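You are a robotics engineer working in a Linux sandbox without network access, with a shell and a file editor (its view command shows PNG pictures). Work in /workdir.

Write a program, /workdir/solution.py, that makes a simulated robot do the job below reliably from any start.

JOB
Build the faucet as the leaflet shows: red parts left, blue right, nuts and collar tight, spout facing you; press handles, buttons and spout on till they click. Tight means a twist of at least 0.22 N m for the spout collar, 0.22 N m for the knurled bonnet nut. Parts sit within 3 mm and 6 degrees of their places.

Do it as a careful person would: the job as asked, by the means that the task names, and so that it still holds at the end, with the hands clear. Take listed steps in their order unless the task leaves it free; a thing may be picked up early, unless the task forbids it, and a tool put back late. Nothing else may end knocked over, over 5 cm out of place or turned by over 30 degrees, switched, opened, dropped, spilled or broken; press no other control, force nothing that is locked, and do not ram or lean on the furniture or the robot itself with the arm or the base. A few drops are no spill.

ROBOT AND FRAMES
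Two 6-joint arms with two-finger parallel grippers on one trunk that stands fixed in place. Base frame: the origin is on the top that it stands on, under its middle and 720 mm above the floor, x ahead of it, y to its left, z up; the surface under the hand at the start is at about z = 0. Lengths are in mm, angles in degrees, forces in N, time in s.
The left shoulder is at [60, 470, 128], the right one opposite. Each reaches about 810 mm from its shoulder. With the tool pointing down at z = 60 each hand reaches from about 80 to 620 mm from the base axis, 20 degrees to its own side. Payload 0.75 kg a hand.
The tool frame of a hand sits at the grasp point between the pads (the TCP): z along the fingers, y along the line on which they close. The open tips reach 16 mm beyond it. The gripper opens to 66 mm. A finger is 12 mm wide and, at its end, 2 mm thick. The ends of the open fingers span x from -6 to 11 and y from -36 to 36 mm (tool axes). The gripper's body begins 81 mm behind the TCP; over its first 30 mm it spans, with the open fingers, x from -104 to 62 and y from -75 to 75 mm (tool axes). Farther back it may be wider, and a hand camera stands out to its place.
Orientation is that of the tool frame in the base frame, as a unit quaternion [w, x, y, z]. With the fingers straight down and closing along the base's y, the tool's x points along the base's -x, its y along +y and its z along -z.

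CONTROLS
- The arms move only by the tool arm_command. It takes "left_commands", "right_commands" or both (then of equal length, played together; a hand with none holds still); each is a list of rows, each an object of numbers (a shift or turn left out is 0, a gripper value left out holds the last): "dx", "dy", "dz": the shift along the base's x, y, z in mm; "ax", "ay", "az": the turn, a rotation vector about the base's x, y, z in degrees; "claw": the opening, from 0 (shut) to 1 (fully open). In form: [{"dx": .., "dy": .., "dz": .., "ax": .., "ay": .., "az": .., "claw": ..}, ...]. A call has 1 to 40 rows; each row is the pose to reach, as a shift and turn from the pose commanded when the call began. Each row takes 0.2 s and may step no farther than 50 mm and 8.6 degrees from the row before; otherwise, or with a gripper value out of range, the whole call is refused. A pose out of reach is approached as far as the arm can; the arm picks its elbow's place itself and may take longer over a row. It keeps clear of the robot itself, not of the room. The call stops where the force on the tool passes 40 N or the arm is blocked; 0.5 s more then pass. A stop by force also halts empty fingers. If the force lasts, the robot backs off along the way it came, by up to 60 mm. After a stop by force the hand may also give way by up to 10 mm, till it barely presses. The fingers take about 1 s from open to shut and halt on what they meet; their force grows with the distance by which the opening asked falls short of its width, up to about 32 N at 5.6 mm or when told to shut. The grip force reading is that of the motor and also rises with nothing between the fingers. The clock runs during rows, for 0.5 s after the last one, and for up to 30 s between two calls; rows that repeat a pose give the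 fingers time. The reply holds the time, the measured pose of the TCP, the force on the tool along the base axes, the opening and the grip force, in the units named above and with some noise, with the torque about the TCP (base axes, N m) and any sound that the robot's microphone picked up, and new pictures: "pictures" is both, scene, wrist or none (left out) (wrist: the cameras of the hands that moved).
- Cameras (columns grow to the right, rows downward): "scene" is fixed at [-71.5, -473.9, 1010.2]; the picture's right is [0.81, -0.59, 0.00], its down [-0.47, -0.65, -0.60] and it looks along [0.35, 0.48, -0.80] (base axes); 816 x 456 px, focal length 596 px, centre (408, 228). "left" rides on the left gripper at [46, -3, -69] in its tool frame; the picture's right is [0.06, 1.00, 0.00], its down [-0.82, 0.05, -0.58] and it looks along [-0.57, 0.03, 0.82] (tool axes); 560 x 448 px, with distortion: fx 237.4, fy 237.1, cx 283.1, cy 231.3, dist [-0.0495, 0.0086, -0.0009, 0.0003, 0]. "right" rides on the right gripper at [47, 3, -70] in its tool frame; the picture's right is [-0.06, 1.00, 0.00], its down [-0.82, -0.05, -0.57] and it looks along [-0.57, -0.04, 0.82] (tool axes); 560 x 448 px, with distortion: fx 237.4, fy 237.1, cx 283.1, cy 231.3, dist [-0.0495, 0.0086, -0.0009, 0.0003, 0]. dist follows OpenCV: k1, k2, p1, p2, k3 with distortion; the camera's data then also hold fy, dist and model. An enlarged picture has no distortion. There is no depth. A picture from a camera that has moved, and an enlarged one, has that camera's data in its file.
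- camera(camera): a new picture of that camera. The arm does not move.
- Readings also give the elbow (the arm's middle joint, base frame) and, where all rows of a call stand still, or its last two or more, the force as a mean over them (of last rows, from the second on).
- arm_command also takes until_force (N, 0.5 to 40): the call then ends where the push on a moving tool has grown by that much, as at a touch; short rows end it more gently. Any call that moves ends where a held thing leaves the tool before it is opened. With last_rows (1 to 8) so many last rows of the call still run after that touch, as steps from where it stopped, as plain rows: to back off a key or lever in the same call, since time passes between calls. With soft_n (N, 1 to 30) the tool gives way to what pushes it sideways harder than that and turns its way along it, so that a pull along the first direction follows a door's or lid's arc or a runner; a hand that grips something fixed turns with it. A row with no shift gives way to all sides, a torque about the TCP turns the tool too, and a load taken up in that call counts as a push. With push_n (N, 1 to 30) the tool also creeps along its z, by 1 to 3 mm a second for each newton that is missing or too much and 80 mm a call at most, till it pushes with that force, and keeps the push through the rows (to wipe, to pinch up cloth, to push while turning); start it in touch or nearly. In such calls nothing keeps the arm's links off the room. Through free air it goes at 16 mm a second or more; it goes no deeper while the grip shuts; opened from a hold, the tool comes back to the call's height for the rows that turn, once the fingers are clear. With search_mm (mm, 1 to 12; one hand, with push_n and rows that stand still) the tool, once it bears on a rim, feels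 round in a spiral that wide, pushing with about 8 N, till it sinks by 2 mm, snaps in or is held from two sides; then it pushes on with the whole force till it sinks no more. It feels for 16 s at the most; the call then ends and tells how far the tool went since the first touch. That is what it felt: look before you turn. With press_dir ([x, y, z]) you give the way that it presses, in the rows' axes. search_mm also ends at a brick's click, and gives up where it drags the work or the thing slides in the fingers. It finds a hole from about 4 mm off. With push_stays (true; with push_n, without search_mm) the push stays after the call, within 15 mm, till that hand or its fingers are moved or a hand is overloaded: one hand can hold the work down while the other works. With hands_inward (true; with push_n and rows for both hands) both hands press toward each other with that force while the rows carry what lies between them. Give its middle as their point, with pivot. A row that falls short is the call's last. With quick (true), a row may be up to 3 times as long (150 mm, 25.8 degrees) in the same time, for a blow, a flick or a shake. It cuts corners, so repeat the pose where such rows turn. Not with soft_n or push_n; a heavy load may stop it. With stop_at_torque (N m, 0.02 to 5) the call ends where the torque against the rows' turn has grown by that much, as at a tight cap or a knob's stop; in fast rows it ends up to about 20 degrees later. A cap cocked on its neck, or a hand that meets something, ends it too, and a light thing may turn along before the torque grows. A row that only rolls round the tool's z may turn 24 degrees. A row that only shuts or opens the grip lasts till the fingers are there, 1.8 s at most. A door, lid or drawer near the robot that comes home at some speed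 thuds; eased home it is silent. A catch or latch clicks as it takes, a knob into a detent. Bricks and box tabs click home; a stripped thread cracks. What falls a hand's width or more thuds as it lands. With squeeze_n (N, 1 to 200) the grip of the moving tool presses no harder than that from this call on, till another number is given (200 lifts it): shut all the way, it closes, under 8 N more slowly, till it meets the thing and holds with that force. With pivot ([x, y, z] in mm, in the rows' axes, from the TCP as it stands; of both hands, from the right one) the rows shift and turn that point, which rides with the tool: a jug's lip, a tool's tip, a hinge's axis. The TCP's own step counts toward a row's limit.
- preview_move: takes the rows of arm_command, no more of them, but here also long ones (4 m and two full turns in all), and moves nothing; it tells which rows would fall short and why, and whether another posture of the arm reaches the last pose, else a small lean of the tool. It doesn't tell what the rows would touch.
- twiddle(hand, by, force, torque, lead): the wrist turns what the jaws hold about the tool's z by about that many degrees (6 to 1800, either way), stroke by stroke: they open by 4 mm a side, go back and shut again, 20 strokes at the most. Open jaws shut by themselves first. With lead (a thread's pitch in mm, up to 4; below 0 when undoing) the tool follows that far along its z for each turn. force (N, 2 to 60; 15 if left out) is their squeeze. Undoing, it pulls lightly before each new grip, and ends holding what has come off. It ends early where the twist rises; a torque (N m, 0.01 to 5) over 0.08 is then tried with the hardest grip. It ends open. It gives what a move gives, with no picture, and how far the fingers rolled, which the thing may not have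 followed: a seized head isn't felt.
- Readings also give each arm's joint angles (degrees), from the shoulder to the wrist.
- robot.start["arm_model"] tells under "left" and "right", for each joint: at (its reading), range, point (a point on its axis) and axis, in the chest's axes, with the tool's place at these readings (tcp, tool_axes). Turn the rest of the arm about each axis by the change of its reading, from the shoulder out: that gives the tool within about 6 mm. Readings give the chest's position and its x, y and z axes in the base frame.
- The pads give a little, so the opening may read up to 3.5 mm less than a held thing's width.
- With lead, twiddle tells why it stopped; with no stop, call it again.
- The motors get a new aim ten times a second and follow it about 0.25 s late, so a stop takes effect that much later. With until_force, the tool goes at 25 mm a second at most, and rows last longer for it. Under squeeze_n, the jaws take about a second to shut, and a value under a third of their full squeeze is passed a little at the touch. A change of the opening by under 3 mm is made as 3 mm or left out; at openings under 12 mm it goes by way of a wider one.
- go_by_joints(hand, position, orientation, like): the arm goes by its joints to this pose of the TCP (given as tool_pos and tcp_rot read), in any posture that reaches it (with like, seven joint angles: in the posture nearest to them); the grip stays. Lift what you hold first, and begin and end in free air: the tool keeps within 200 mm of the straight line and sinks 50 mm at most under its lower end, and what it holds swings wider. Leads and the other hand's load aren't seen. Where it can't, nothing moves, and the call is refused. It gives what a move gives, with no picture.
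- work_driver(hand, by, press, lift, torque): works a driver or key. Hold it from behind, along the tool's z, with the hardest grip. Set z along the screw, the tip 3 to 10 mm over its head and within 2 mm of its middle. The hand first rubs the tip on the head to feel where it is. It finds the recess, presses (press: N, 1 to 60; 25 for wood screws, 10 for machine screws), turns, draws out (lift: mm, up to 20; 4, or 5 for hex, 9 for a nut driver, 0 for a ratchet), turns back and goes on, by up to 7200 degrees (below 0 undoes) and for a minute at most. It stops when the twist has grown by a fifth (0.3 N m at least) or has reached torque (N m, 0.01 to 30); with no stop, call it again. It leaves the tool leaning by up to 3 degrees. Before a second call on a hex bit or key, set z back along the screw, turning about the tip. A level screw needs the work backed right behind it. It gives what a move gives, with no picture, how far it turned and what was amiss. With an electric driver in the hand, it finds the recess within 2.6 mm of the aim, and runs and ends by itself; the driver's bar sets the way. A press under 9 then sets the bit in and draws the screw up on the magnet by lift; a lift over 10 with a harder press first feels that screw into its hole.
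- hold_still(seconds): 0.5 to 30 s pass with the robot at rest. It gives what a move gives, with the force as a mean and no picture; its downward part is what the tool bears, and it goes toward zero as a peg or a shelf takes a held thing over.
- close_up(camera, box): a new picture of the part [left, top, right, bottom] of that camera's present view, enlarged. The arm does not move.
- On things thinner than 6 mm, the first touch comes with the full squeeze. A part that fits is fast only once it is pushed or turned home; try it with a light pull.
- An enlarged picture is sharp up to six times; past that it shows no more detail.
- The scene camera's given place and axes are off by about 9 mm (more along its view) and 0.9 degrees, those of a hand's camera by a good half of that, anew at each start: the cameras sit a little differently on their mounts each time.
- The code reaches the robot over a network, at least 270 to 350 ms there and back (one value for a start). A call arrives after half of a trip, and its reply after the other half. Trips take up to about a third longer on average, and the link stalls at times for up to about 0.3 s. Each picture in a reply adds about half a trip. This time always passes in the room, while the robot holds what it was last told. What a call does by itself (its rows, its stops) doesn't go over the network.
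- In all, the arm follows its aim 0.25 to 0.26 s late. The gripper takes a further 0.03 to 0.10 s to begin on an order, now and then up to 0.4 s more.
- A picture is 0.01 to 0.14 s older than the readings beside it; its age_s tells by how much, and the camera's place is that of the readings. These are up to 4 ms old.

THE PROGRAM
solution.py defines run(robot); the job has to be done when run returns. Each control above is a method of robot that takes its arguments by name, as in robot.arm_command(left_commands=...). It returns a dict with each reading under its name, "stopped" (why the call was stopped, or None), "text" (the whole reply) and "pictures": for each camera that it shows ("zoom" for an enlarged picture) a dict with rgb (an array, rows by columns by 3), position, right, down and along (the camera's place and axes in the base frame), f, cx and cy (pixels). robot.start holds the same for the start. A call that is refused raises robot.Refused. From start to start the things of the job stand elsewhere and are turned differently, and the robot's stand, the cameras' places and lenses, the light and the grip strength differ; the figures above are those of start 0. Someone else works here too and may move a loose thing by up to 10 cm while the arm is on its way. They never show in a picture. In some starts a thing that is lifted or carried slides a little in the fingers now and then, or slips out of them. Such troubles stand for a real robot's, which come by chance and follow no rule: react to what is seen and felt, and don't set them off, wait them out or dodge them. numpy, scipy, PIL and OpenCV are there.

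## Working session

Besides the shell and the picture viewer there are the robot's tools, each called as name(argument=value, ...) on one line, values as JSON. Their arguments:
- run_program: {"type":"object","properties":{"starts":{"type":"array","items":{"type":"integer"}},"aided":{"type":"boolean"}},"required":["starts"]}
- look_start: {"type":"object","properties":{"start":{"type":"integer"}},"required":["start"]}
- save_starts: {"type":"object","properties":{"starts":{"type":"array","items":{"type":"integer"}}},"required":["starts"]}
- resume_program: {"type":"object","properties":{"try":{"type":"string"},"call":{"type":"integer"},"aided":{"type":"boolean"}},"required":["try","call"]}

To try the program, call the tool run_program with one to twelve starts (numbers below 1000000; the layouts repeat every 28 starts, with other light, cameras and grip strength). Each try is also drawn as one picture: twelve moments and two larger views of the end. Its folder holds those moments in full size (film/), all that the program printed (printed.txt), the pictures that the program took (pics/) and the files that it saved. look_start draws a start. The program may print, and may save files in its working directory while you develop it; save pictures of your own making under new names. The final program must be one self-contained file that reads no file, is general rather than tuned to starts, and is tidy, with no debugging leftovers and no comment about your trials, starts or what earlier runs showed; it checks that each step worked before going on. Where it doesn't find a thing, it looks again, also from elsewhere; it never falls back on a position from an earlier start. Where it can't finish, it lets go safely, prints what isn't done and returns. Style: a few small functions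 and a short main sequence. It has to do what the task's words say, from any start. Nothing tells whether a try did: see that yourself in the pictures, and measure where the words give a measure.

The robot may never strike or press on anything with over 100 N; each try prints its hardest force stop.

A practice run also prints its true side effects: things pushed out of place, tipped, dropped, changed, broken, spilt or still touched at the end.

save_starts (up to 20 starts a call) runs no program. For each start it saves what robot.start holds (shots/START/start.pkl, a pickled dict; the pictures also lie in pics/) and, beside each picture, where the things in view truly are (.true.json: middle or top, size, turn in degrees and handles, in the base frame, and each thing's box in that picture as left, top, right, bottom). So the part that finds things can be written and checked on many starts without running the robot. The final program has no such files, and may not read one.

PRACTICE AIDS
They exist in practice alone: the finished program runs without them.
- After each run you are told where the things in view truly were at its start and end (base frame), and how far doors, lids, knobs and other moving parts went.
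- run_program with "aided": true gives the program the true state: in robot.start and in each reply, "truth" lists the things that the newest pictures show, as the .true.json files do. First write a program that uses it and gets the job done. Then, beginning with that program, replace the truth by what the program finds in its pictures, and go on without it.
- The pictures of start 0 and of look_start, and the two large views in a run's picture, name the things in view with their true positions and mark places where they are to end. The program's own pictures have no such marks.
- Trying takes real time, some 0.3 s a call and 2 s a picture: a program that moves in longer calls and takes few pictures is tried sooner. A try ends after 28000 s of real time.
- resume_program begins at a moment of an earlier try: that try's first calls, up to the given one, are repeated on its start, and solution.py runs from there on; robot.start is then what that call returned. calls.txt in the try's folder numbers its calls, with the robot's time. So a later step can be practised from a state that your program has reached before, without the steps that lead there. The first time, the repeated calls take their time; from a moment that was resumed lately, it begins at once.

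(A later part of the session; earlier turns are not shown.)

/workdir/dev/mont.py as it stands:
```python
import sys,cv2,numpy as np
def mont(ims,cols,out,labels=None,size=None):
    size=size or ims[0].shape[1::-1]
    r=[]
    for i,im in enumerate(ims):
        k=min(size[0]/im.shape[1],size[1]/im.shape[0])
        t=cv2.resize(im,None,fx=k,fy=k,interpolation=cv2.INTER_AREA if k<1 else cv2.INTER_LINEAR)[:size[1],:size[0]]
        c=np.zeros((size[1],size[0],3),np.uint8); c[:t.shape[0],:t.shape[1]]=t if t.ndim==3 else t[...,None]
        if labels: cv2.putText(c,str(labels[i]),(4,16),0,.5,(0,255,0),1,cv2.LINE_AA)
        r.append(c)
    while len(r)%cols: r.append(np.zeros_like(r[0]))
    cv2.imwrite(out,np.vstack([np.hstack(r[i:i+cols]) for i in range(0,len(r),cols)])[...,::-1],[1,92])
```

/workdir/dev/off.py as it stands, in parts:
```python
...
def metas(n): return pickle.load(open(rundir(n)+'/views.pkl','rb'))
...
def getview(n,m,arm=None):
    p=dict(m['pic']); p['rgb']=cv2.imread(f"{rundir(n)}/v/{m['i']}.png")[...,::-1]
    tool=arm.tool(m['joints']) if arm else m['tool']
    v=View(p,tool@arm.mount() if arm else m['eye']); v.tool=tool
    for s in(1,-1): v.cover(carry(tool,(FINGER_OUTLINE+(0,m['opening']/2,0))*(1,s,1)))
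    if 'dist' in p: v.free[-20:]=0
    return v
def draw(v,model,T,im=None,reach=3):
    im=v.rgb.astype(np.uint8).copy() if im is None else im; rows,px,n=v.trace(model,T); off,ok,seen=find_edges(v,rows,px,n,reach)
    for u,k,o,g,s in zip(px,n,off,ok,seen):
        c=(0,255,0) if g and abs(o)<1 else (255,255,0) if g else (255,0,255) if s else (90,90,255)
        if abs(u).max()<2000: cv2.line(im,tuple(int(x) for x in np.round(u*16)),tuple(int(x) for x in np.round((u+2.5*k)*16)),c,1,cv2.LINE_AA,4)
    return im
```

```bash
cd /workdir; awk '/SNAP 11/,0' runs/032_start12/dbg.txt | cut -c1-220 | head -120
```

```text
[886 2130s] SNAP 11
[888 2134s]     measure v 173 spout [4.  4.  1.5 0.7 0.7 7. ] share 0.66 176 moved [ 0.27  1.64  1.15 -0.36 -0.47  0.2 ]
[888 2134s] PLAN spout [ 446.31 -393.26   11.4 ] right True cost 1.3 lean 0 [ 280.15 -140.6    61.  ] tilts 2>0 0.1s
[890 2140s]     measure v 174 spout [6.  6.  0.5 0.3 0.3 0.3] share 0.75 38 moved [ 0.34  2.91 -0.49 -0.02 -0.13  0.18]
[893 2146s]    settle 3 [-0.39 -0.2  -0.43 -0.02 -0.28 -0.14]
[894 2146s]     measure v 175 spout [2.  2.  0.5 0.3 0.3 0.1] share 0.43 30 moved [-0.17 -0.68  0.03  0.    0.07  0.01]
[895 2150s]       slide [  0.77   1.58 -74.96] miss [ 1.51 -2.31  0.2  -0.13  0.13 -0.09] F [ 0.4 -0.7  3.8] {}
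[896 2152s]       slide [-1.49  2.45 -5.2 ] miss [-0.46  0.51  0.28 -0.02  0.06 -0.13] F [12.6  1.3  1.4] {}
[897 2153s]   TOOK spout open 17.1 gf 33.2 F [11.6  2.2  1. ] M [-0.02  0.02 -0.01] [ 11.   7.  93.   1.  79. -90.]
[898 2155s]       slide [ 0.  0. 45.] miss [-0.15  1.4  -1.56 -0.11  0.19  0.12] F [ 1.1  0.7 -7.7] {}
[899 2155s]     measure v 176 spout [1.5 0.7 1.5 0.2 1.5 0.1] share 0.58 7 moved [ 0.32 -5.93  2.26 -1.09 -0.23  0.03]
[899 2155s]    load spout change [ 5.82  0.86 -2.4   0.    1.11 -0.04] vs nominal [ 7.06  0.15 -1.95  0.06  1.11 -0.17] open 17.1 gf 32.8 F [ 1.1  0.7 -7.7] M [ 0.19 -0.22  0.01]
[901 2162s]     measure v 177 spout [1.5 0.7 1.5 0.2 1.5 0.1] share 0.64 9 moved [ 5.24 -0.11  0.09  0.1  -1.49  0.1 ]
[901 2162s]    load spout change [-5.24 -0.13  0.02 -0.1  -1.49 -0.09] vs nominal [ 1.81  0.03 -1.93 -0.03 -0.39 -0.26] open 17.1 gf 32.6 F [ 7.5 12.3  4.2] M [-0.11  0.11  0.04]
[904 2167s]    settle 3 [-0.22 -0.54  1.22 -0.14  0.01  0.1 ]
[904 2167s]   LOWER from [-0.24 -0.94 34.22 -0.14  0.01  0.1 ] [55.  9. 74. -0. 96. 56.]
[905 2169s]       slide [ 0.22  0.54 -6.  ] miss [ 0.02 -0.47 -1.9  -0.2  -0.07 -0.02] F [ 8.6 11.9  2.4] {}
[906 2170s]       slide [-0.02  0.47 -6.01] miss [ 0.25 -0.22  0.21 -0.06 -0.05 -0.01] F [ 8.5 11.8  2.4] {}
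[907 2172s]       slide [-0.25  0.22 -6.01] miss [ 0.38 -0.55 -0.21  0.16 -0.08 -0.11] F [ 8.3 12.3  2.7] {}
[908 2173s]       slide [-0.38  0.55 -6.01] miss [ 0.41 -0.01  0.63  0.05  0.12 -0.11] F [1.4 2.2 2.9] {}
[909 2175s]       slide [-0.41  0.01 -5.99] miss [ 0.65  0.25 -0.31  0.05  0.12 -0.12] F [2.7 4.2 6.4] {}
[909 2175s]   LOWER to [ 0.33  0.41  2.65  0.05  0.12 -0.12] 
[910 2177s]    press 12 {} 2s went [-0.3   0.   -0.24  0.55 -0.26  0.39] open 17.1 gf 32.5 F [ 3.8  4.9 15.8] M [-0.39  0.4   0.01] {}
[911 2180s]    press 20 {} 2s went [-0.69 -0.39 -1.28  0.82 -0.57  0.09] open 17.1 gf 32.9 F [ 0.4  0.  23.4] M [-0.48  0.5   0.  ] {'heard': 'snap'}
[912 2181s]    press 1 {} 2s went [ 0.1   0.2  -0.01 -0.9   0.63  0.01] open 17.1 gf 32.7 F [-4.6 -5.9 -1.2] M [ 0.37 -0.12 -0.02] {}
[914 2184s]       slide [ 0.04 -0.07  8.  ] miss [ 1.    0.09  1.19 -0.03 -0.22  0.01] F [-5.4 -7.8 -4.8] {}
[915 2188s]       slide [-0.59 -0.76 76.25] miss [ 0.12  0.76 -2.52 -0.27 -0.19 -0.13] F [-6.4 -9.3 -7.8] {}
[916 2189s]       slide [-0.01 -0.93 22.52] miss [ 0.4  -1.08  0.45 -0.08  0.45 -0.34] F [-7.5 -9.8 -8.8] {}
[917 2189s]     measure v 178 spout [2 2 3 3 3 4] share 0.62 55 moved [ -2.19   4.44 -11.28   1.45   1.68   0.5 ]
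[917 2189s] PRINT Trying again: the spout does not sit right.
[919 2193s]     measure v 179 spout [4.  4.  1.5 0.7 0.7 7. ] share 0.43 110 moved [ 2.45 -3.44  1.28 -0.32 -2.8  -3.23]
[920 2193s]     measure v 180 spout [4.  4.  1.5 0.7 0.7 7. ] share 0.44 114 moved [ 3.12 -1.7   1.44  0.4  -3.01 -3.43]
[920 2193s]     measure v 180 spout [4.  4.  1.5 0.7 0.7 7. ] share 0.69 182 moved [  0.64  -5.04   9.41  -1.53  -1.85 -20.51]
[920 2193s]     measure v 180 spout [4.  4.  1.5 0.7 0.7 7. ] share 0.24 60 moved [ 8.67  5.48 -3.63 -1.03 -0.37 31.92]
[920 2193s]     measure v 180 spout [4.  4.  1.5 0.7 0.7 7. ] share 0.39 79 moved [ 2.15 -4.13 -0.51 -1.43 -0.21 13.13]
[920 2193s]     measure v 180 spout [4.  4.  1.5 0.7 0.7 7. ] share 0.27 65 moved [ 9.31  3.42 -0.31 -0.41 -1.94 -2.72]
[920 2193s]     measure v 180 spout [4.  4.  1.5 0.7 0.7 7. ] share 0.28 75 moved [ 2.99 -4.09 -3.87 -1.73  0.35 -6.7 ]
[920 2193s]     measure v 180 spout [4.  4.  1.5 0.7 0.7 7. ] share 0.35 92 moved [ 4.09 -3.25 -3.45  0.45  0.22 19.68]
[920 2193s]     measure v 180 spout [4.  4.  1.5 0.7 0.7 7. ] share 0.31 82 moved [ 4.44 -3.85 -1.2   0.58 -0.65  0.09]
[920 2193s]     measure v 180 spout [4.  4.  1.5 0.7 0.7 7. ] share 0.38 99 moved [ 2.53 -4.56  1.86 -0.05  1.72 -1.79]
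[920 2193s]     measure v 180 spout [4.  4.  1.5 0.7 0.7 7. ] share 0.39 95 moved [ 3.64 -3.55  1.15  0.2   1.6  25.83]
[920 2193s]     measure v 180 spout [4.  4.  1.5 0.7 0.7 7. ] share 0.41 97 moved [8.25 1.06 1.55 1.07 0.27 5.46]
[920 2193s]     measure v 180 spout [4.  4.  1.5 0.7 0.7 7. ] share 0.41 97 moved [  3.02  -3.81   5.63   0.75   1.06 -13.39]
[920 2193s]     measure v 180 spout [4.  4.  1.5 0.7 0.7 7. ] share 0.43 89 moved [ 3.96 -1.15  1.74  2.11 -0.32 -2.59]
[920 2193s]     measure v 180 spout [4.  4.  1.5 0.7 0.7 7. ] share 0.39 79 moved [  3.28  -1.84   1.08   1.02   1.21 -35.7 ]
[920 2193s]     measure v 180 spout [4.  4.  1.5 0.7 0.7 7. ] share 0.28 71 moved [ 4.44 -0.3  -4.38  0.29 -0.5  -4.43]
[920 2193s]     measure v 180 spout [4.  4.  1.5 0.7 0.7 7. ] share 0.32 84 moved [ 4.03 -0.66 -0.41 -0.16 -2.61 23.71]
[920 2193s]     measure v 180 spout [4.  4.  1.5 0.7 0.7 7. ] share 0.35 92 moved [ 3.38 -1.52  0.21 -0.78 -2.34 22.3 ]
[920 2193s]     measure v 180 spout [4.  4.  1.5 0.7 0.7 7. ] share 0.43 110 moved [ 2.33 -1.82 -0.76 -0.13 -2.75 16.35]
[920 2193s] PLAN spout [ 278.6  -141.2    59.13] right True cost 1.2 lean 0 [ 280.15 -140.6    61.  ] tilts 0>0 0.0s
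[922 2210s]     measure v 181 spout [6.  6.  0.5 0.3 0.3 0.3] share 0.61 59 moved [ 0.95  1.19 -1.53  0.62 -0.12  0.19]
[925 2215s]    settle 3 [ 0.3  -0.35 -1.79  0.15  0.34  0.28]
[926 2215s]     measure v 182 spout [2.  2.  0.5 0.3 0.3 0.1] share 0.46 21 moved [ 1.01 -1.02 -1.02 -0.22 -0.31 -0.06]
[927 2220s]       slide [ -0.18   0.27 -74.66] miss [ 1.09 -0.91  0.65 -0.08 -0.58 -0.21] F [ 5.9 10.2  3.9] {}
[928 2221s]       slide [-1.06  0.91 -5.65] miss [-0.4   0.65 -0.99 -0.03  0.22 -0.01] F [-0.9 -0.3  3.4] {}
[929 2223s]   TOOK spout open 17.1 gf 32.7 F [0.8 1.2 5.6] M [-0.1   0.22 -0.02] [56.  8. 83. -1. 88. 57.]
[930 2225s]       slide [ 0.  0. 45.] miss [ 0.57  1.73 -3.77 -0.28  0.31  0.1 ] F [-5.4 -6.4 -8.3] {'heard': 'pop'}
[931 2225s]     measure v 183 spout [1.5 0.7 1.5 0.2 1.5 0.1] share 0.00 0 moved [0. 0. 0. 0. 0. 0.]
[931 2225s]     measure v 183 spout [ 6.   0.7  6.   0.2 14.   0.1] share 0.00 0 moved [0. 0. 0. 0. 0. 0.]
[931 2225s]    load spout change [0. 0. 0. 0. 0. 0.] vs nominal [-1.66  0.1  -1.85 -0.28 -0.39 -0.01] open 17.1 gf 33.2 F [-5.4 -6.4 -8.3] M [ 0.23 -0.24  0.  ]
[933 2227s]     measure v 184 spout [1.5 0.7 1.5 0.2 1.5 0.1] share 0.00 0 moved [0. 0. 0. 0. 0. 0.]
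[933 2227s]     measure v 184 spout [ 6.   0.7  6.   0.2 14.   0.1] share 0.00 0 moved [0. 0. 0. 0. 0. 0.]
[933 2227s]    load spout change [0. 0. 0. 0. 0. 0.] vs nominal [-1.66  0.1  -1.85 -0.28 -0.39 -0.01] open 17.1 gf 32.6 F [-5.4 -7.3 -7.9] M [ 0.12 -0.27 -0.01]
[936 2232s]    settle 3 [-0.42 -0.22  1.01  0.02  0.06  0.04]
[936 2232s]   LOWER from [-0.59 -0.16 34.01  0.02  0.06  0.04] [56.  9. 75. -0. 96. 57.]
[937 2234s]       slide [ 0.42  0.22 -6.  ] miss [ 0.01  0.14  0.1   0.02  0.06 -0.06] F [ 7.7 11.8  2.8] {}
[938 2235s]       slide [-0.01 -0.14 -6.  ] miss [ 0.74  0.01 -0.71  0.11  0.01 -0.07] F [ 7.8 11.5  3.9] {}
[939 2237s]       slide [-0.74 -0.01 -6.  ] miss [ 0.54 -0.98  5.66  0.44 -0.22 -0.07] F [5.8 9.2 8. ] {}
[940 2238s]    press 5 {} 2s went [-0.2  -0.4  -0.02  0.17 -0.11 -0.  ] open 17.1 gf 32.3 F [5.4 8.3 6.7] M [-0.27  0.18 -0.04] {}
[941 2256s]    press 8 {'search_mm': 4} 17s went [ 1.98 -3.63 -2.83  1.29 -0.78  0.19] open 17.1 gf 32.7 F [2.6 5.8 9.7] M [ 0.36 -0.23  0.02] {'the right tool went since the first touch': [2.6, -3.7, -3.0]}
[942 2257s]       slide [ 3.03  5.15 -5.96] miss [-0.62 -0.16  6.02  0.66 -0.25  0.14] F [-5.4 -7.5 11.4] {}
[943 2259s]    press 5 {} 2s went [ 0.2   0.4  -0.06 -0.41  0.28 -0.1 ] open 17.1 gf 33.5 F [-4.3 -5.   7.6] M [ 0.36 -0.02  0.05] {}
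[944 2259s]     measure v 185 spout [1.5 0.7 1.5 0.2 1.5 0.1] share 0.00 0 moved [0. 0. 0. 0. 0. 0.]
[944 2259s]     measure v 185 spout [ 6.   0.7  6.   0.2 14.   0.1] share 0.00 0 moved [0. 0. 0. 0. 0. 0.]
[944 2259s]    load spout change [0. 0. 0. 0. 0. 0.] vs nominal [-1.66  0.1  -1.85 -0.28 -0.39 -0.01] open 17.1 gf 33.5 F [-4.3 -5.   7.6] M [ 0.36 -0.02  0.05]
[945 2277s]    press 8 {'search_mm': 4} 18s went [ 4.93 -9.85 -2.68 -0.35  0.51  0.11] open 17.4 gf 33.4 F [ 5.1  9.6 11.3] M [ 0.24  0.22 -0.02] {'the right tool went since the first touch': [5.3, -9.9, -2.7]}
[946 2279s]       slide [-1.49 -0.29 -5.96] miss [-2.59 -4.43  5.93  0.33 -0.39 -0.28] F [ 5.8  9.1 12.4] {}
[947 2280s]    press 5 {} 2s went [-0.3  -0.7  -0.02  0.16 -0.12 -0.  ] open 17.4 gf 33.4 F [ 4.9  7.8 12.1] M [0.   0.36 0.01] {}
[948 2280s]     measure v 186 spout [1.5 0.7 1.5 0.2 1.5 0.1] share 0.00 0 moved [0. 0. 0. 0. 0. 0.]
[948 2280s]     measure v 186 spout [ 6.   0.7  6.   0.2 14.   0.1] share 0.18 25 moved [155.29  -0.24 130.1   -0.26 -90.88  -0.9 ]
[948 2280s]    load spout change [0. 0. 0. 0. 0. 0.] vs nominal [-1.66  0.1  -1.85 -0.28 -0.39 -0.01] open 17.4 gf 33.4 F [ 4.9  7.8 12.1] M [0.   0.36 0.01]
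[949 2292s]    press 8 {'search_mm': 4} 12s went [ 7.71 -7.23 -1.92  0.62  0.14  0.82] open 17.1 gf 33.0 F [ 2.6  8.6 13.9] M [0.19 0.65 0.  ] {'the right tool went since the first touch': [8.0, -7.3, -1.9]}
[950 2294s]       slide [ 0.98  3.   -6.  ] miss [-0.36 -0.83  5.96  0.31 -0.25  0.22] F [-9.4 -6.9 18.5] {}
[951 2296s]    press 5 {} 2s went [ 1.7   2.2  -0.09 -0.95  0.73  0.  ] open 17.1 gf 33.1 F [-6.2 -4.5  7.1] M [0.52 0.44 0.04] {}
[952 2296s]     measure v 187 spout [1.5 0.7 1.5 0.2 1.5 0.1] share 0.41 14 moved [17.69 -1.78  1.3   0.13 -5.88  0.12]
[952 2296s]     measure v 187 spout [ 6.   0.7  6.   0.2 14.   0.1] share 0.00 0 moved [0. 0. 0. 0. 0. 0.]
[952 2296s]    load spout change [-17.66  -1.9   -1.54  -0.1   -5.88  -0.02] vs nominal [-19.32  -1.79  -3.39  -0.38  -6.27  -0.04] open 17.1 gf 33.1 F [-6.2 -4.5  7.1] M [0.52 0.44 0.04]
[953 2309s]   STOP arm_command stopped in row 3 (right hand): it sank and bears again, or is held from two sides; the commanded pose is now the measured one
[953 2309s]    press 8 {'search_mm': 4} 13s went [  7.51 -10.62 -27.68  -6.2   -2.96  -0.52] open 17.1 gf 33.1 F [3.8 5.6 5.6] M [-0.38  0.16 -0.03] {'the right tool went since the first touch': [7.1, -11.2, -27.8]}
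[953 2309s]   LOWER to [ 47.24 -48.71 -10.62  -6.75  -8.34   0.06] 
[954 2311s]    press 12 {} 2s went [ 0.11  0.28 -0.2   1.05 -0.76  0.15] open 17.1 gf 32.1 F [ 4.2  5.9 14.5] M [-0.38  0.25 -0.02] {}
[955 2314s]    press 20 {} 2s went [ 0.51  0.39 -0.5   1.05 -0.75  0.17] open 17.4 gf 32.8 F [ 2.5  5.3 21.9] M [-0.43  0.35 -0.06] {}
[956 2316s]    press 28 {} 2s went [-0.78  0.88 -0.25  0.57 -0.41  0.09] open 17.4 gf 32.2 F [ 0.5  4.9 32.6] M [-0.78  0.6  -0.09] {}
[957 2320s]   STOP arm_command stopped in row 8 (right hand): it sank and bears again, or is held from two sides; the commanded pose is now the measured one
[957 2320s]    press 28 {'search_mm': 3} 4s went [ -0.47  -3.65 -13.01   1.46  -1.74  -0.6 ] open 17.7 gf 32.6 F [-1.6 -1.1  0.8] M [-0.03 -0.17  0.  ] {'the right tool went since the first touch': [-0.4, -3.7, -13.1]}
[958 2322s]    press 1 {} 2s went [ 0.2  -0.1   0.01 -0.08  0.06 -0.11] open 17.7 gf 33.0 F [-0.4  0.3  3.5] M [-0.4   0.07 -0.03] {}
[960 2325s]       slide [-0.77  0.43  7.95] miss [-0.07 -1.2  -0.09  0.22 -0.41 -0.09] F [ 1.2  0.6 -6. ] {}
[961 2329s]       slide [-7.43  5.34 77.07] miss [-0.05  0.52 -1.32 -0.26  0.25  0.07] F [-6.3 -8.1 -7.1] {}
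[962 2330s]       slide [-1.89  0.55 21.2 ] miss [ 0.27 -0.63  0.06 -0.24  0.12  0.15] F [-5.  -9.7 -6.2] {}
[963 2330s]     measure v 188 spout [2 2 3 3 3 4] share 0.40 38 moved [-1.84 -1.4   0.18 -0.73  0.22  0.15]
[963 2330s]     measure v 188 spout [2 2 3 8 8 4] share 0.24 59 moved [ 0.62  5.38  3.49 13.3  58.81  8.16]
[963 2330s]     measure v 188 spout [2 2 3 8 8 4] share 0.24 59 moved [ 1.76  2.24  3.71 15.41 27.89 10.3 ]
[963 2330s]     measure v 188 spout [2 2 3 8 8 4] share 0.27 66 moved [-2.06  6.5   1.89 12.25 55.43 10.3 ]
[963 2330s]     measure v 188 spout [2 2 3 8 8 4] share 0.31 70 moved [-0.66 -0.61  3.12  6.54 48.68 -0.25]
[963 2330s] PRINT Trying again: the spout does not sit right.
[965 2337s]     measure v 189 spout [4.  4.  1.5 0.7 0.7 7. ] share 0.22 57 moved [-2.26 -4.46  3.26 -9.84  0.13 -9.86]
[966 2337s]     measure v 190 spout [4.  4.  1.5 0.7 0.7 7. ] share 0.22 58 moved [ -5.91   0.38   1.44  -9.09   0.17 -10.85]
[966 2337s]     measure v 190 spout [4.  4.  1.5 0.7 0.7 7. ] share 0.23 60 moved [-7.73 -2.45  3.02 -5.22 -1.01 -6.89]
[966 2337s]     measure v 190 spout [4.  4.  1.5 0.7 0.7 7. ] share 0.24 61 moved [-7.25 -7.33 15.28 -3.82 -4.05 -7.17]
[966 2337s]     measure v 190 spout [4.  4.  1.5 0.7 0.7 7. ] share 0.18 41 moved [ -3.44 -13.23   7.64  -2.7   -4.14  -2.74]
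[966 2337s]     measure v 190 spout [4.  4.  1.5 0.7 0.7 7. ] share 0.21 51 moved [  6.12 -13.31  -0.83  -3.11  -5.42  -4.75]
[966 2337s]     measure v 190 spout [4.  4.  1.5 0.7 0.7 7. ] share 0.16 40 moved [-4.01 -3.98  0.66 -1.35 -9.88 -8.75]
[966 2337s]     measure v 190 spout [4.  4.  1.5 0.7 0.7 7. ] share 0.18 37 moved [ 5.46 -4.33  5.46  2.24 -7.72 -7.58]
[966 2337s]     measure v 190 spout [4.  4.  1.5 0.7 0.7 7. ] share 0.12 25 moved [-4.68 -2.75 -3.    0.61  1.5   0.77]
[966 2337s]     measure v 190 spout [4.  4.  1.5 0.7 0.7 7. ] share 0.17 26 moved [  8.58   2.9    7.59  12.3   -4.37 -12.88]
[966 2337s]     measure v 190 spout [4.  4.  1.5 0.7 0.7 7. ] share 0.24 30 moved [ 8.54  2.82  6.64  5.06  0.38 -4.99]
[966 2337s]     measure v 190 spout [4.  4.  1.5 0.7 0.7 7. ] share 0.21 23 moved [ 7.17  4.66  3.85  1.03  1.04 -1.06]
[966 2337s]     measure v 190 spout [4.  4.  1.5 0.7 0.7 7. ] share 0.24 27 moved [ 3.65 15.21  9.36  0.94  1.68 -0.64]
[966 2337s]     measure v 190 spout [4.  4.  1.5 0.7 0.7 7. ] share 0.29 32 moved [13.29  6.14 11.47 -0.96  1.73 -0.83]
[966 2337s]     measure v 190 spout [4.  4.  1.5 0.7 0.7 7. ] share 0.34 41 moved [ 8.77 11.69 12.4  -1.9  -0.68  1.03]
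```

```bash
cd /workdir; cat > dev/fits.py <<'E'
"""fits.py RUN i,j,k : draw the logged fits (guess in blue, best fit coloured)"""
from off import *
n=sys.argv[1]; M=metas(n); sel=[int(a) for a in sys.argv[2].split(',')]
K={k.name:k for k in vars(F).values() if isinstance(k,Kind)}
ims=[];lab=[]
for i in sel:
    v=getview(n,M[i]); fs=M[i].get('fits',[])
    if fs:
        f=max(fs,key=lambda f:f[3]*f[4]); im=draw(v,K[f[0]].edges,f[2]); lab.append(f'{i} {f[0]} {f[3]:.2f}/{f[4]}')
    else: im=v.rgb.astype(np.uint8); lab.append(str(i))
    ims.append(im)
c=4 if len(ims)>6 else 3 if len(ims)>4 else 2
mont(ims,c,'/workdir/out/s.jpg',lab,(400,320) if c==4 else (520,416))
E
dev/py dev/fits.py 32:12 173,174,175,176,177,178
```

```text
(no output)
```

View /workdir/out/s.jpg

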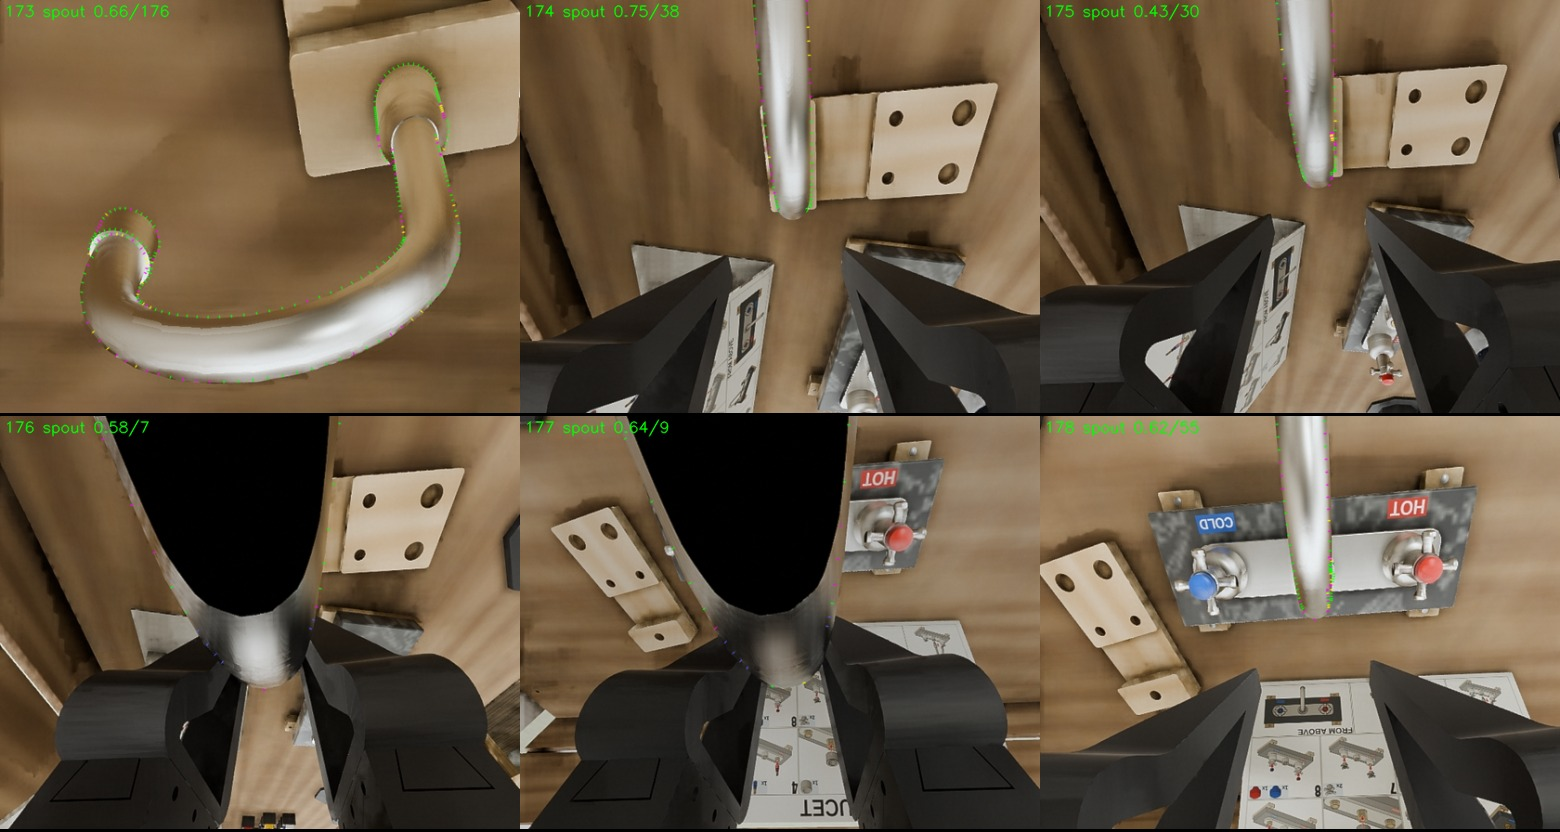

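```bash
cd /workdir; grep -n "SPOUT = " dev/src_v4/*.py dev/src_v3/*.py; awk '/SNAP 11/,0' runs/031_start9/dbg.txt | cut -c1-200 | head -40;  awk '/SNAP 11/,0' runs/032_start20/dbg.txt | cut -c1-200 | head -50
```

```text
dev/src_v4/c_parts.py:108:SPOUT = Kind('spout', '', 0, np.vstack([tube(8, 0, 29), tube(14, 29, 72), tube(10.5, 126, 143) + (110, 0, 0)]
dev/src_v3/c_parts.py:108:SPOUT = Kind('spout', '', 0, np.vstack([tube(8, 0, 29), tube(14, 29, 72), tube(10.5, 126, 143) + (110, 0, 0)]
[718 1591s] SNAP 11
[718 1591s] PLAN spout [ 396.2  -216.09   10.  ] right False cost 12.0 lean 0 [ 396.2  -216.09   10.  ] 0.4s
[720 1596s]     measure v 134 spout [6.  6.  0.5 0.3 0.3 3. ] share 0.30 49 moved [ 0.11  0.28  0.06 -0.1   0.18  0.2 ]
[720 1596s] PRINT Trying again: the spout is not where it was seen.
[723 1603s]   IDENT v 138 pale [ 314.52 -223.27] -> ('block', array([ 316.89, -223.81,    3.23])) lock:0.78 lock:0.73 lock:0.31 lock:0.30 2.5s
[723 1603s] SCAN right [ 413.78 -174.33  288.39] [  39.45   27.32   38.84    0.9   114.44 -140.94] sees 72 wall -655 missing []
[723 1603s] PLAN spout [ 398.26 -217.1    10.  ] right False cost 12.0 lean 0 [ 398.26 -217.1    10.  ] 0.4s
[725 1610s]     measure v 139 spout [6.  6.  0.5 0.3 0.3 3. ] share 0.15 25 moved [ 0.44 -0.53 -0.04 -0.01 -0.04 -0.51]
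[725 1610s] PRINT Trying again: the spout is not where it was seen.
[728 1617s]   IDENT v 143 pale [ 315.17 -224.56] -> ('block', array([ 317.06, -224.05,    3.17])) lock:0.79 lock:0.72 lock:0.31 lock:0.26 2.0s
[728 1617s] SCAN right [ 414.28 -174.33  287.87] [  39.57   27.12   39.27    0.5   114.01 -140.53] sees 71 wall -655 missing []
[728 1617s] PLAN spout [ 398.44 -217.25   10.  ] right False cost 12.0 lean 0 [ 398.44 -217.25   10.  ] 0.3s
[730 1624s]     measure v 144 spout [6.  6.  0.5 0.3 0.3 3. ] share 0.30 49 moved [ 2.15  1.73 -0.05 -0.15  0.21 -5.42]
[730 1624s] PRINT Trying again: the spout is not where it was seen.
[732 1631s] SCAN right [ 414.97 -175.71  287.67] [  39.14   26.71   40.02    1.1   113.48 -140.86] sees 67 wall -655 missing ['block']
[734 1636s] SCAN right [ 349.5  -226.4   294.05] [ 40.94   5.73  70.05  -2.   104.22 -70.76] sees 50 wall -655 missing ['block']
[738 1646s]   IDENT v 150 pale [ 311.68 -225.6 ] -> ('block', array([ 312.67, -225.39,    2.15])) lock:0.70 lock:0.24 lock:0.22 lock:0.28 1.9s
[738 1646s] SCAN right [ 274.37 -290.78  290.45] [ 41.09 -27.26 106.38  -2.1   80.17 140.49] sees 86 wall -655 missing []
[738 1646s] PLAN spout [ 395.6 -217.7   10. ] right False cost 12.0 lean 0 [ 395.6 -217.7   10. ] 0.4s
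[741 1658s]     measure v 151 spout [6.  6.  0.5 0.3 0.3 3. ] share 0.19 31 moved [ 7.82  2.05 -0.04  0.05 -0.66 -3.56]
[741 1658s] PRINT Trying again: the spout is not where it was seen.
[744 1665s]   IDENT v 155 pale [ 315.41 -222.94] -> ('block', array([ 317.29, -223.53,    3.33])) lock:0.67 lock:0.69 lock:0.28 lock:0.27 1.9s
[744 1665s] SCAN right [ 415.08 -175.12  289.75] [  39.35   26.96   39.16    0.7   113.89 -140.95] sees 76 wall -655 missing []
[744 1665s] PLAN spout [ 398.62 -216.71   10.  ] right False cost 12.0 lean 0 [ 398.62 -216.71   10.  ] 0.4s
[746 1672s]     measure v 156 spout [6.  6.  0.5 0.3 0.3 3. ] share 0.23 37 moved [ 0.28 -0.68 -0.03 -0.   -0.02 -0.68]
[746 1672s] PRINT Trying again: the spout is not where it was seen.
[746 1672s] Traceback (most recent call last):
  File "solution.py", line 11, in run
    try: main(R)
         ~~~~^^^
  File "solution.py", line 90, in main
    build(w,seat); H.snapshot(w,str(i))
    ~~~~~^^^^^^^^
  File "/workdir/dev/faucet.py", line 1415, in build
    raise Trouble(f'the {seat.kind.name} could not be fitted')
faucet.Trouble: the spout could not be fitted

[746 1672s] real 1027.359429359436
[882 2298s] SNAP 11
[884 2303s]     measure v 186 spout [4.  4.  1.5 0.7 0.7 7. ] share 0.72 184 moved [ 1.15  1.81  0.39 -0.32 -0.41 -0.57]
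[884 2303s] PLAN spout [ 363.99 -135.03   10.75] left True cost 8.7 lean 52 [232.65 112.27  61.  ] tilts 1>0 0.1s
[888 2315s]     measure v 187 spout [6.  6.  0.5 0.3 0.3 0.3] share 0.69 118 moved [-1.83  1.98 -0.47  0.65  1.2  -0.23]
[891 2320s]    settle 3 [-0.32 -0.99 -0.62 -0.11 -0.05 -0.09]
[892 2320s]     measure v 188 spout [2.  2.  0.5 0.3 0.3 0.1] share 0.72 108 moved [ 0.39 -0.54  0.   -0.09 -0.21 -0.11]
[893 2323s]       slide [ 27.77 -12.97 -25.04] miss [-0.22  0.35  0.9   0.05  0.31  0.11] F [-5.7 16.4 -0.9] {}
[894 2325s]       slide [ 3.67 -2.07 -4.09] miss [-1.1  -1.64 -0.4   0.02 -0.07 -0.  ] F [-5.7 17.8 -1.3] {}
[895 2326s]   TOOK spout open 17.2 gf 32.8 F [ 0.6 -0.2  3.1] M [0.09 0.16 0.11] [-73.  49.  45.  42.  54. -66.]
[896 2329s]       slide [ 0.  0. 45.] miss [  0.13   3.39 -11.89   1.79   0.27   0.19] F [-6.1 22.  -8.1] {}
[897 2329s]     measure v 189 spout [1.5 0.7 1.5 0.2 1.5 0.1] share 0.70 64 moved [11.57 -5.63 -0.61 -2.59 -6.19 -0.24]
[897 2329s]    load spout change [-7.88  0.27 10.19 -0.4  -6.69  0.36] vs nominal [-6.43  1.71  8.44 -0.44 -6.47  0.53] open 17.2 gf 32.9 F [-6.1 22.  -8.1] M [-0.04 -0.29 -0.15]
[898 2332s]   STOP arm_command stopped in row 3 (left hand): the force on the tool passed its limit at 40 N (the readings are from after the stop); the commanded pose is now the measured one
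[898 2332s] PRINT Trying again: the left arm was stopped: stopped in row 3 (left hand): the force on the tool passed its limit at 40 N (the readings are from after the stop); the commanded pose is now
[899 2335s]       slide [ 0.    0.   61.56] miss [ 1.13  0.31 -7.79 -0.26  0.08  0.08] F [-1.8  7.5 -2.5] {}
[900 2338s]       slide [ 0.  0. 45.] miss [ -3.97  13.22 -12.47   0.56  -0.02  -0.18] F [-0.6  2.3 -3.2] {}
[901 2338s]     measure v 190 spout [1.5 0.7 1.5 0.2 1.5 0.1] share 0.59 54 moved [ 0.03 -0.3   0.68 -0.14 -0.11 -0.02]
[901 2338s]    load spout change [-0.62 -0.18 -0.37  0.05 -0.17 -0.05] vs nominal [-7.05  1.53  8.08 -0.39 -6.63  0.47] open 17.2 gf 33.4 F [-0.6  2.3 -3.2] M [-0.15 -0.06 -0.14]
[902 2340s]   STOP arm_command stopped in row 2 (left hand): the force on the tool passed its limit at 40 N (the readings are from after the stop); the commanded pose is now the measured one
[902 2340s] PRINT Trying again: the left arm was stopped: stopped in row 2 (left hand): the force on the tool passed its limit at 40 N (the readings are from after the stop); the commanded pose is now
[903 2342s]       slide [ 0.    0.   18.79] miss [ 0.76 -0.74 -2.29  0.41  0.35 -0.05] F [-4.  15.3 -6.1] {}
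[904 2344s]       slide [ 0.  0. 45.] miss [-3.39 12.52 -7.09 -0.24  0.01  0.04] F [-0.7  4.  -1.7] {}
[905 2344s]     measure v 191 spout [1.5 0.7 1.5 0.2 1.5 0.1] share 0.68 63 moved [-0.64  0.63  0.02  0.19  0.17  0.03]
[905 2344s]    load spout change [ 0.64  0.26 -0.58 -0.06  0.24  0.06] vs nominal [-6.41  1.79  7.5  -0.44 -6.39  0.54] open 17.2 gf 32.9 F [-0.7  4.  -1.7] M [-0.08 -0.22 -0.07]
[907 2347s]     measure v 192 spout [1.5 0.7 1.5 0.2 1.5 0.1] share 0.62 57 moved [ 0.   -0.07 -0.18  0.1   0.17  0.  ]
[907 2347s]    load spout change [ 0.1  -0.07  0.16 -0.01  0.2   0.  ] vs nominal [-6.31  1.73  7.65 -0.45 -6.19  0.54] open 17.2 gf 33.4 F [-5.6 14.9 -4.5] M [ 0.06 -0.11  0.  ]
[916 2361s]    settle 9 [-1.12 -0.21 19.13 -1.51 -0.82 -0.11]
[916 2361s]   LOWER from [ 0.6  -3.37 52.07 -1.51 -0.82 -0.11] [-72.  54.  24.  31.  69. -51.]
[917 2363s]       slide [ 1.12  0.21 -6.06] miss [-0.27  0.06 -3.52 -0.05  0.17 -0.  ] F [-3.  12.5 -3. ] {}
[918 2364s]       slide [ 0.27 -0.06 -6.  ] miss [ 0.61 -0.05  3.51  0.18 -0.09 -0.03] F [  5.  -15.5  -2.3] {}
[919 2366s]    press 5 {} 2s went [ -0.19   0.67 -14.91  -0.03  -0.07  -0.  ] open 17.2 gf 33.2 F [  8.9 -25.7   0.4] M [0.13 0.18 0.08] {}
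[920 2368s]       slide [-0.42 -0.62 -5.99] miss [ 0.41  0.81  6.09 -0.24 -0.24  0.21] F [  4.9 -17.8   0.9] {}
[921 2370s]    press 5 {} 2s went [ 1.15 -0.54 -0.21 -0.68 -0.67 -0.19] open 17.2 gf 32.9 F [  7.1 -21.3   4.3] M [0.31 0.2  0.12] {}
[922 2387s]    press 8 {'search_mm': 4} 18s went [ 0.41 -2.33 -2.88 -2.37 -1.85 -1.34] open 17.3 gf 33.1 F [  3.6 -12.2  12.7] M [ 0.39 -0.14  0.2 ] {'the left tool went since the first touch': [0.2, 
[923 2389s]       slide [ 5.76 -6.96 -5.91] miss [ 4.84  1.73  3.65 -1.39 -1.45  1.35] F [-0.5  8.3 19.2] {}
[924 2390s]    press 5 {} 1s went [-1.17  1.12 -0.3   0.2   0.56  0.2 ] open 17.2 gf 33.1 F [ 0.8  3.6 16.8] M [-0.06 -0.41 -0.1 ] {}
[925 2390s]     measure v 193 spout [1.5 0.7 1.5 0.2 1.5 0.1] share 0.43 40 moved [-5.1   2.6   3.3   1.76  3.94 -0.12]
[925 2390s]     measure v 193 spout [ 6.   0.7  6.   0.2 14.   0.1] share 0.46 44 moved [-5.41  2.78  3.94  2.02  4.37  0.08]
[925 2390s]    load spout change [ 1.66  0.11 -6.39  0.18  4.31 -0.01] vs nominal [-4.64  1.83  1.26 -0.25 -1.88  0.53] open 17.2 gf 33.1 F [ 0.8  3.6 16.8] M [-0.06 -0.41 -0.1 ]
[926 2409s]    press 8 {'search_mm': 4} 19s went [-1.58  0.52 -0.21  0.35  0.43 -0.19] open 17.2 gf 32.9 F [ 0.2  2.6 16. ] M [ 0.03 -0.19  0.  ] {'the left tool went since the first touch': [-1.1, 0.
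[927 2411s]       slide [-7.12  2.01 -5.86] miss [-1.08 -0.39  5.83  0.68  0.08 -0.26] F [  4.8 -12.4  14.1] {}
[928 2412s]    press 5 {} 2s went [-2.17  0.82  0.11  0.13  0.49  0.38] open 17.2 gf 32.6 F [ 3.1 -5.6  9.5] M [ 0.27 -0.09  0.14] {}
[929 2412s]     measure v 194 spout [1.5 0.7 1.5 0.2 1.5 0.1] share 0.65 59 moved [-5.15  2.33  1.32  0.7   1.22  0.03]
[929 2412s]    load spout change [ 2.83 -0.26 -5.06 -0.04  1.41  0.05] vs nominal [-1.81  1.57 -3.8  -0.28 -0.48  0.59] open 17.2 gf 32.6 F [ 3.1 -5.6  9.5] M [ 0.27 -0.09  0.14]
[930 2431s]    press 8 {'search_mm': 4} 18s went [-5.65  0.17 -2.75 -0.24 -0.62 -0.16] open 17.2 gf 32.5 F [  5.9 -14.   13.2] M [ 0.31 -0.06  0.11] {'the left tool went since the first touch': [-5.5,
[931 2432s]       slide [-2.34  2.57 -5.86] miss [ 0.12  0.01  5.79 -0.29 -0.3  -0.23] F [  4.4 -11.1  15.4] {}
[932 2434s]    press 5 {} 2s went [-1.16  0.43  0.1   0.39  0.45  0.17] open 17.2 gf 32.7 F [-2.4 13.7  7.3] M [ 0.   -0.38 -0.12] {}
[933 2434s]     measure v 195 spout [1.5 0.7 1.5 0.2 1.5 0.1] share 0.57 55 moved [ 5.7  -1.44  2.94 -0.62 -3.07 -0.03]
[933 2434s]    load spout change [-5.93  1.38  2.47 -0.56 -3.02  0.65] vs nominal [-7.74  2.95 -1.32 -0.86 -3.49  1.24] open 17.2 gf 32.7 F [-2.4 13.7  7.3] M [ 0.   -0.38 -0.12]
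[934 2446s]    press 8 {'search_mm': 4} 12s went [-9.19  0.71 -1.56  0.51 -0.1  -0.61] open 17.3 gf 32.9 F [  3.8 -11.8  11.8] M [ 0.44 -0.24  0.19] {'the left tool went since the first touch': [-9.3,
```

```bash
cd /workdir; sed -n 108,112p dev/src_v4/c_parts.py; grep -n "def grips" -A22 dev/src_v4/h_plan.py | head -60; dev/py dev/sheet.py 31:9 134,139,144,151; cp out/s.jpg out/s1.jpg;  dev/py dev/fits.py 32:20 186,187,188,189,190,192
```

```text
SPOUT = Kind('spout', '', 0, np.vstack([tube(8, 0, 29), tube(14, 29, 72), tube(10.5, 126, 143) + (110, 0, 0)]
                                + [spout_axis(7) + 9 * d for d in np.r_[np.eye(3), -np.eye(3)]]),
             spout_edges, 17, 150, spins=(0, 180), period=360)
BLOCK = Kind('block', 'pale', 25, np.vstack([box((-110, -50, 0), (-2, 50, 22)), box((-2, -50, 0), (56, 50, 12)),
                                             box((56, -50, 0), (108, 50, 39))]), block_edges, period=360)
48:def grips(kind):
49-    """The ways to hold a thing, the best first. The plate can also be taken by the web beside its middle hole."""
50-    leans = (0,) if kind is SPOUT else (0, 12, -12, 24, -24, 34, -34)
51-    found = [grip_on(kind, spin, lean) for lean in leans for spin in kind.spins]
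52-    if kind is SPOUT:
53-        found += spout_grips()
54-    if kind is PLATE:
55-        found += [grip_on(kind, spin, lean, (0, y, 11), 11.7, 16, 3) for spin, lean, y in grid((0, 180), (0, -12), (21.5, -21.5))]
56-    return sorted(found, key=lambda grip: grip.cost)
57-
58-
59-def awkwardness(arm, obstacles, tool, opening):
60-    """A cost for a pose of the hand: high near obstacles, with the arm stretched and with the wrist twisted."""
61-    points, joints = arm.body(tool, opening), arm.joints_for(tool)
62-    gaps = np.minimum(obstacles.query(points, distance_upper_bound=45)[0], points[:, 2] + 6)
63-    gaps[2 * len(FINGER):] -= 9
64-    return (3 * np.exp(-gaps / 2) + 0.01 * np.exp(-gaps / 12)).sum() \
65-        + (30 / joints[2]) ** 2 + abs(joints[3]) / 100 + (joints[5] / 200) ** 2
66-
67-
68-class Site:
69-    """A place where a thing is taken up or put down, with the height that it needs over that."""
70-
```

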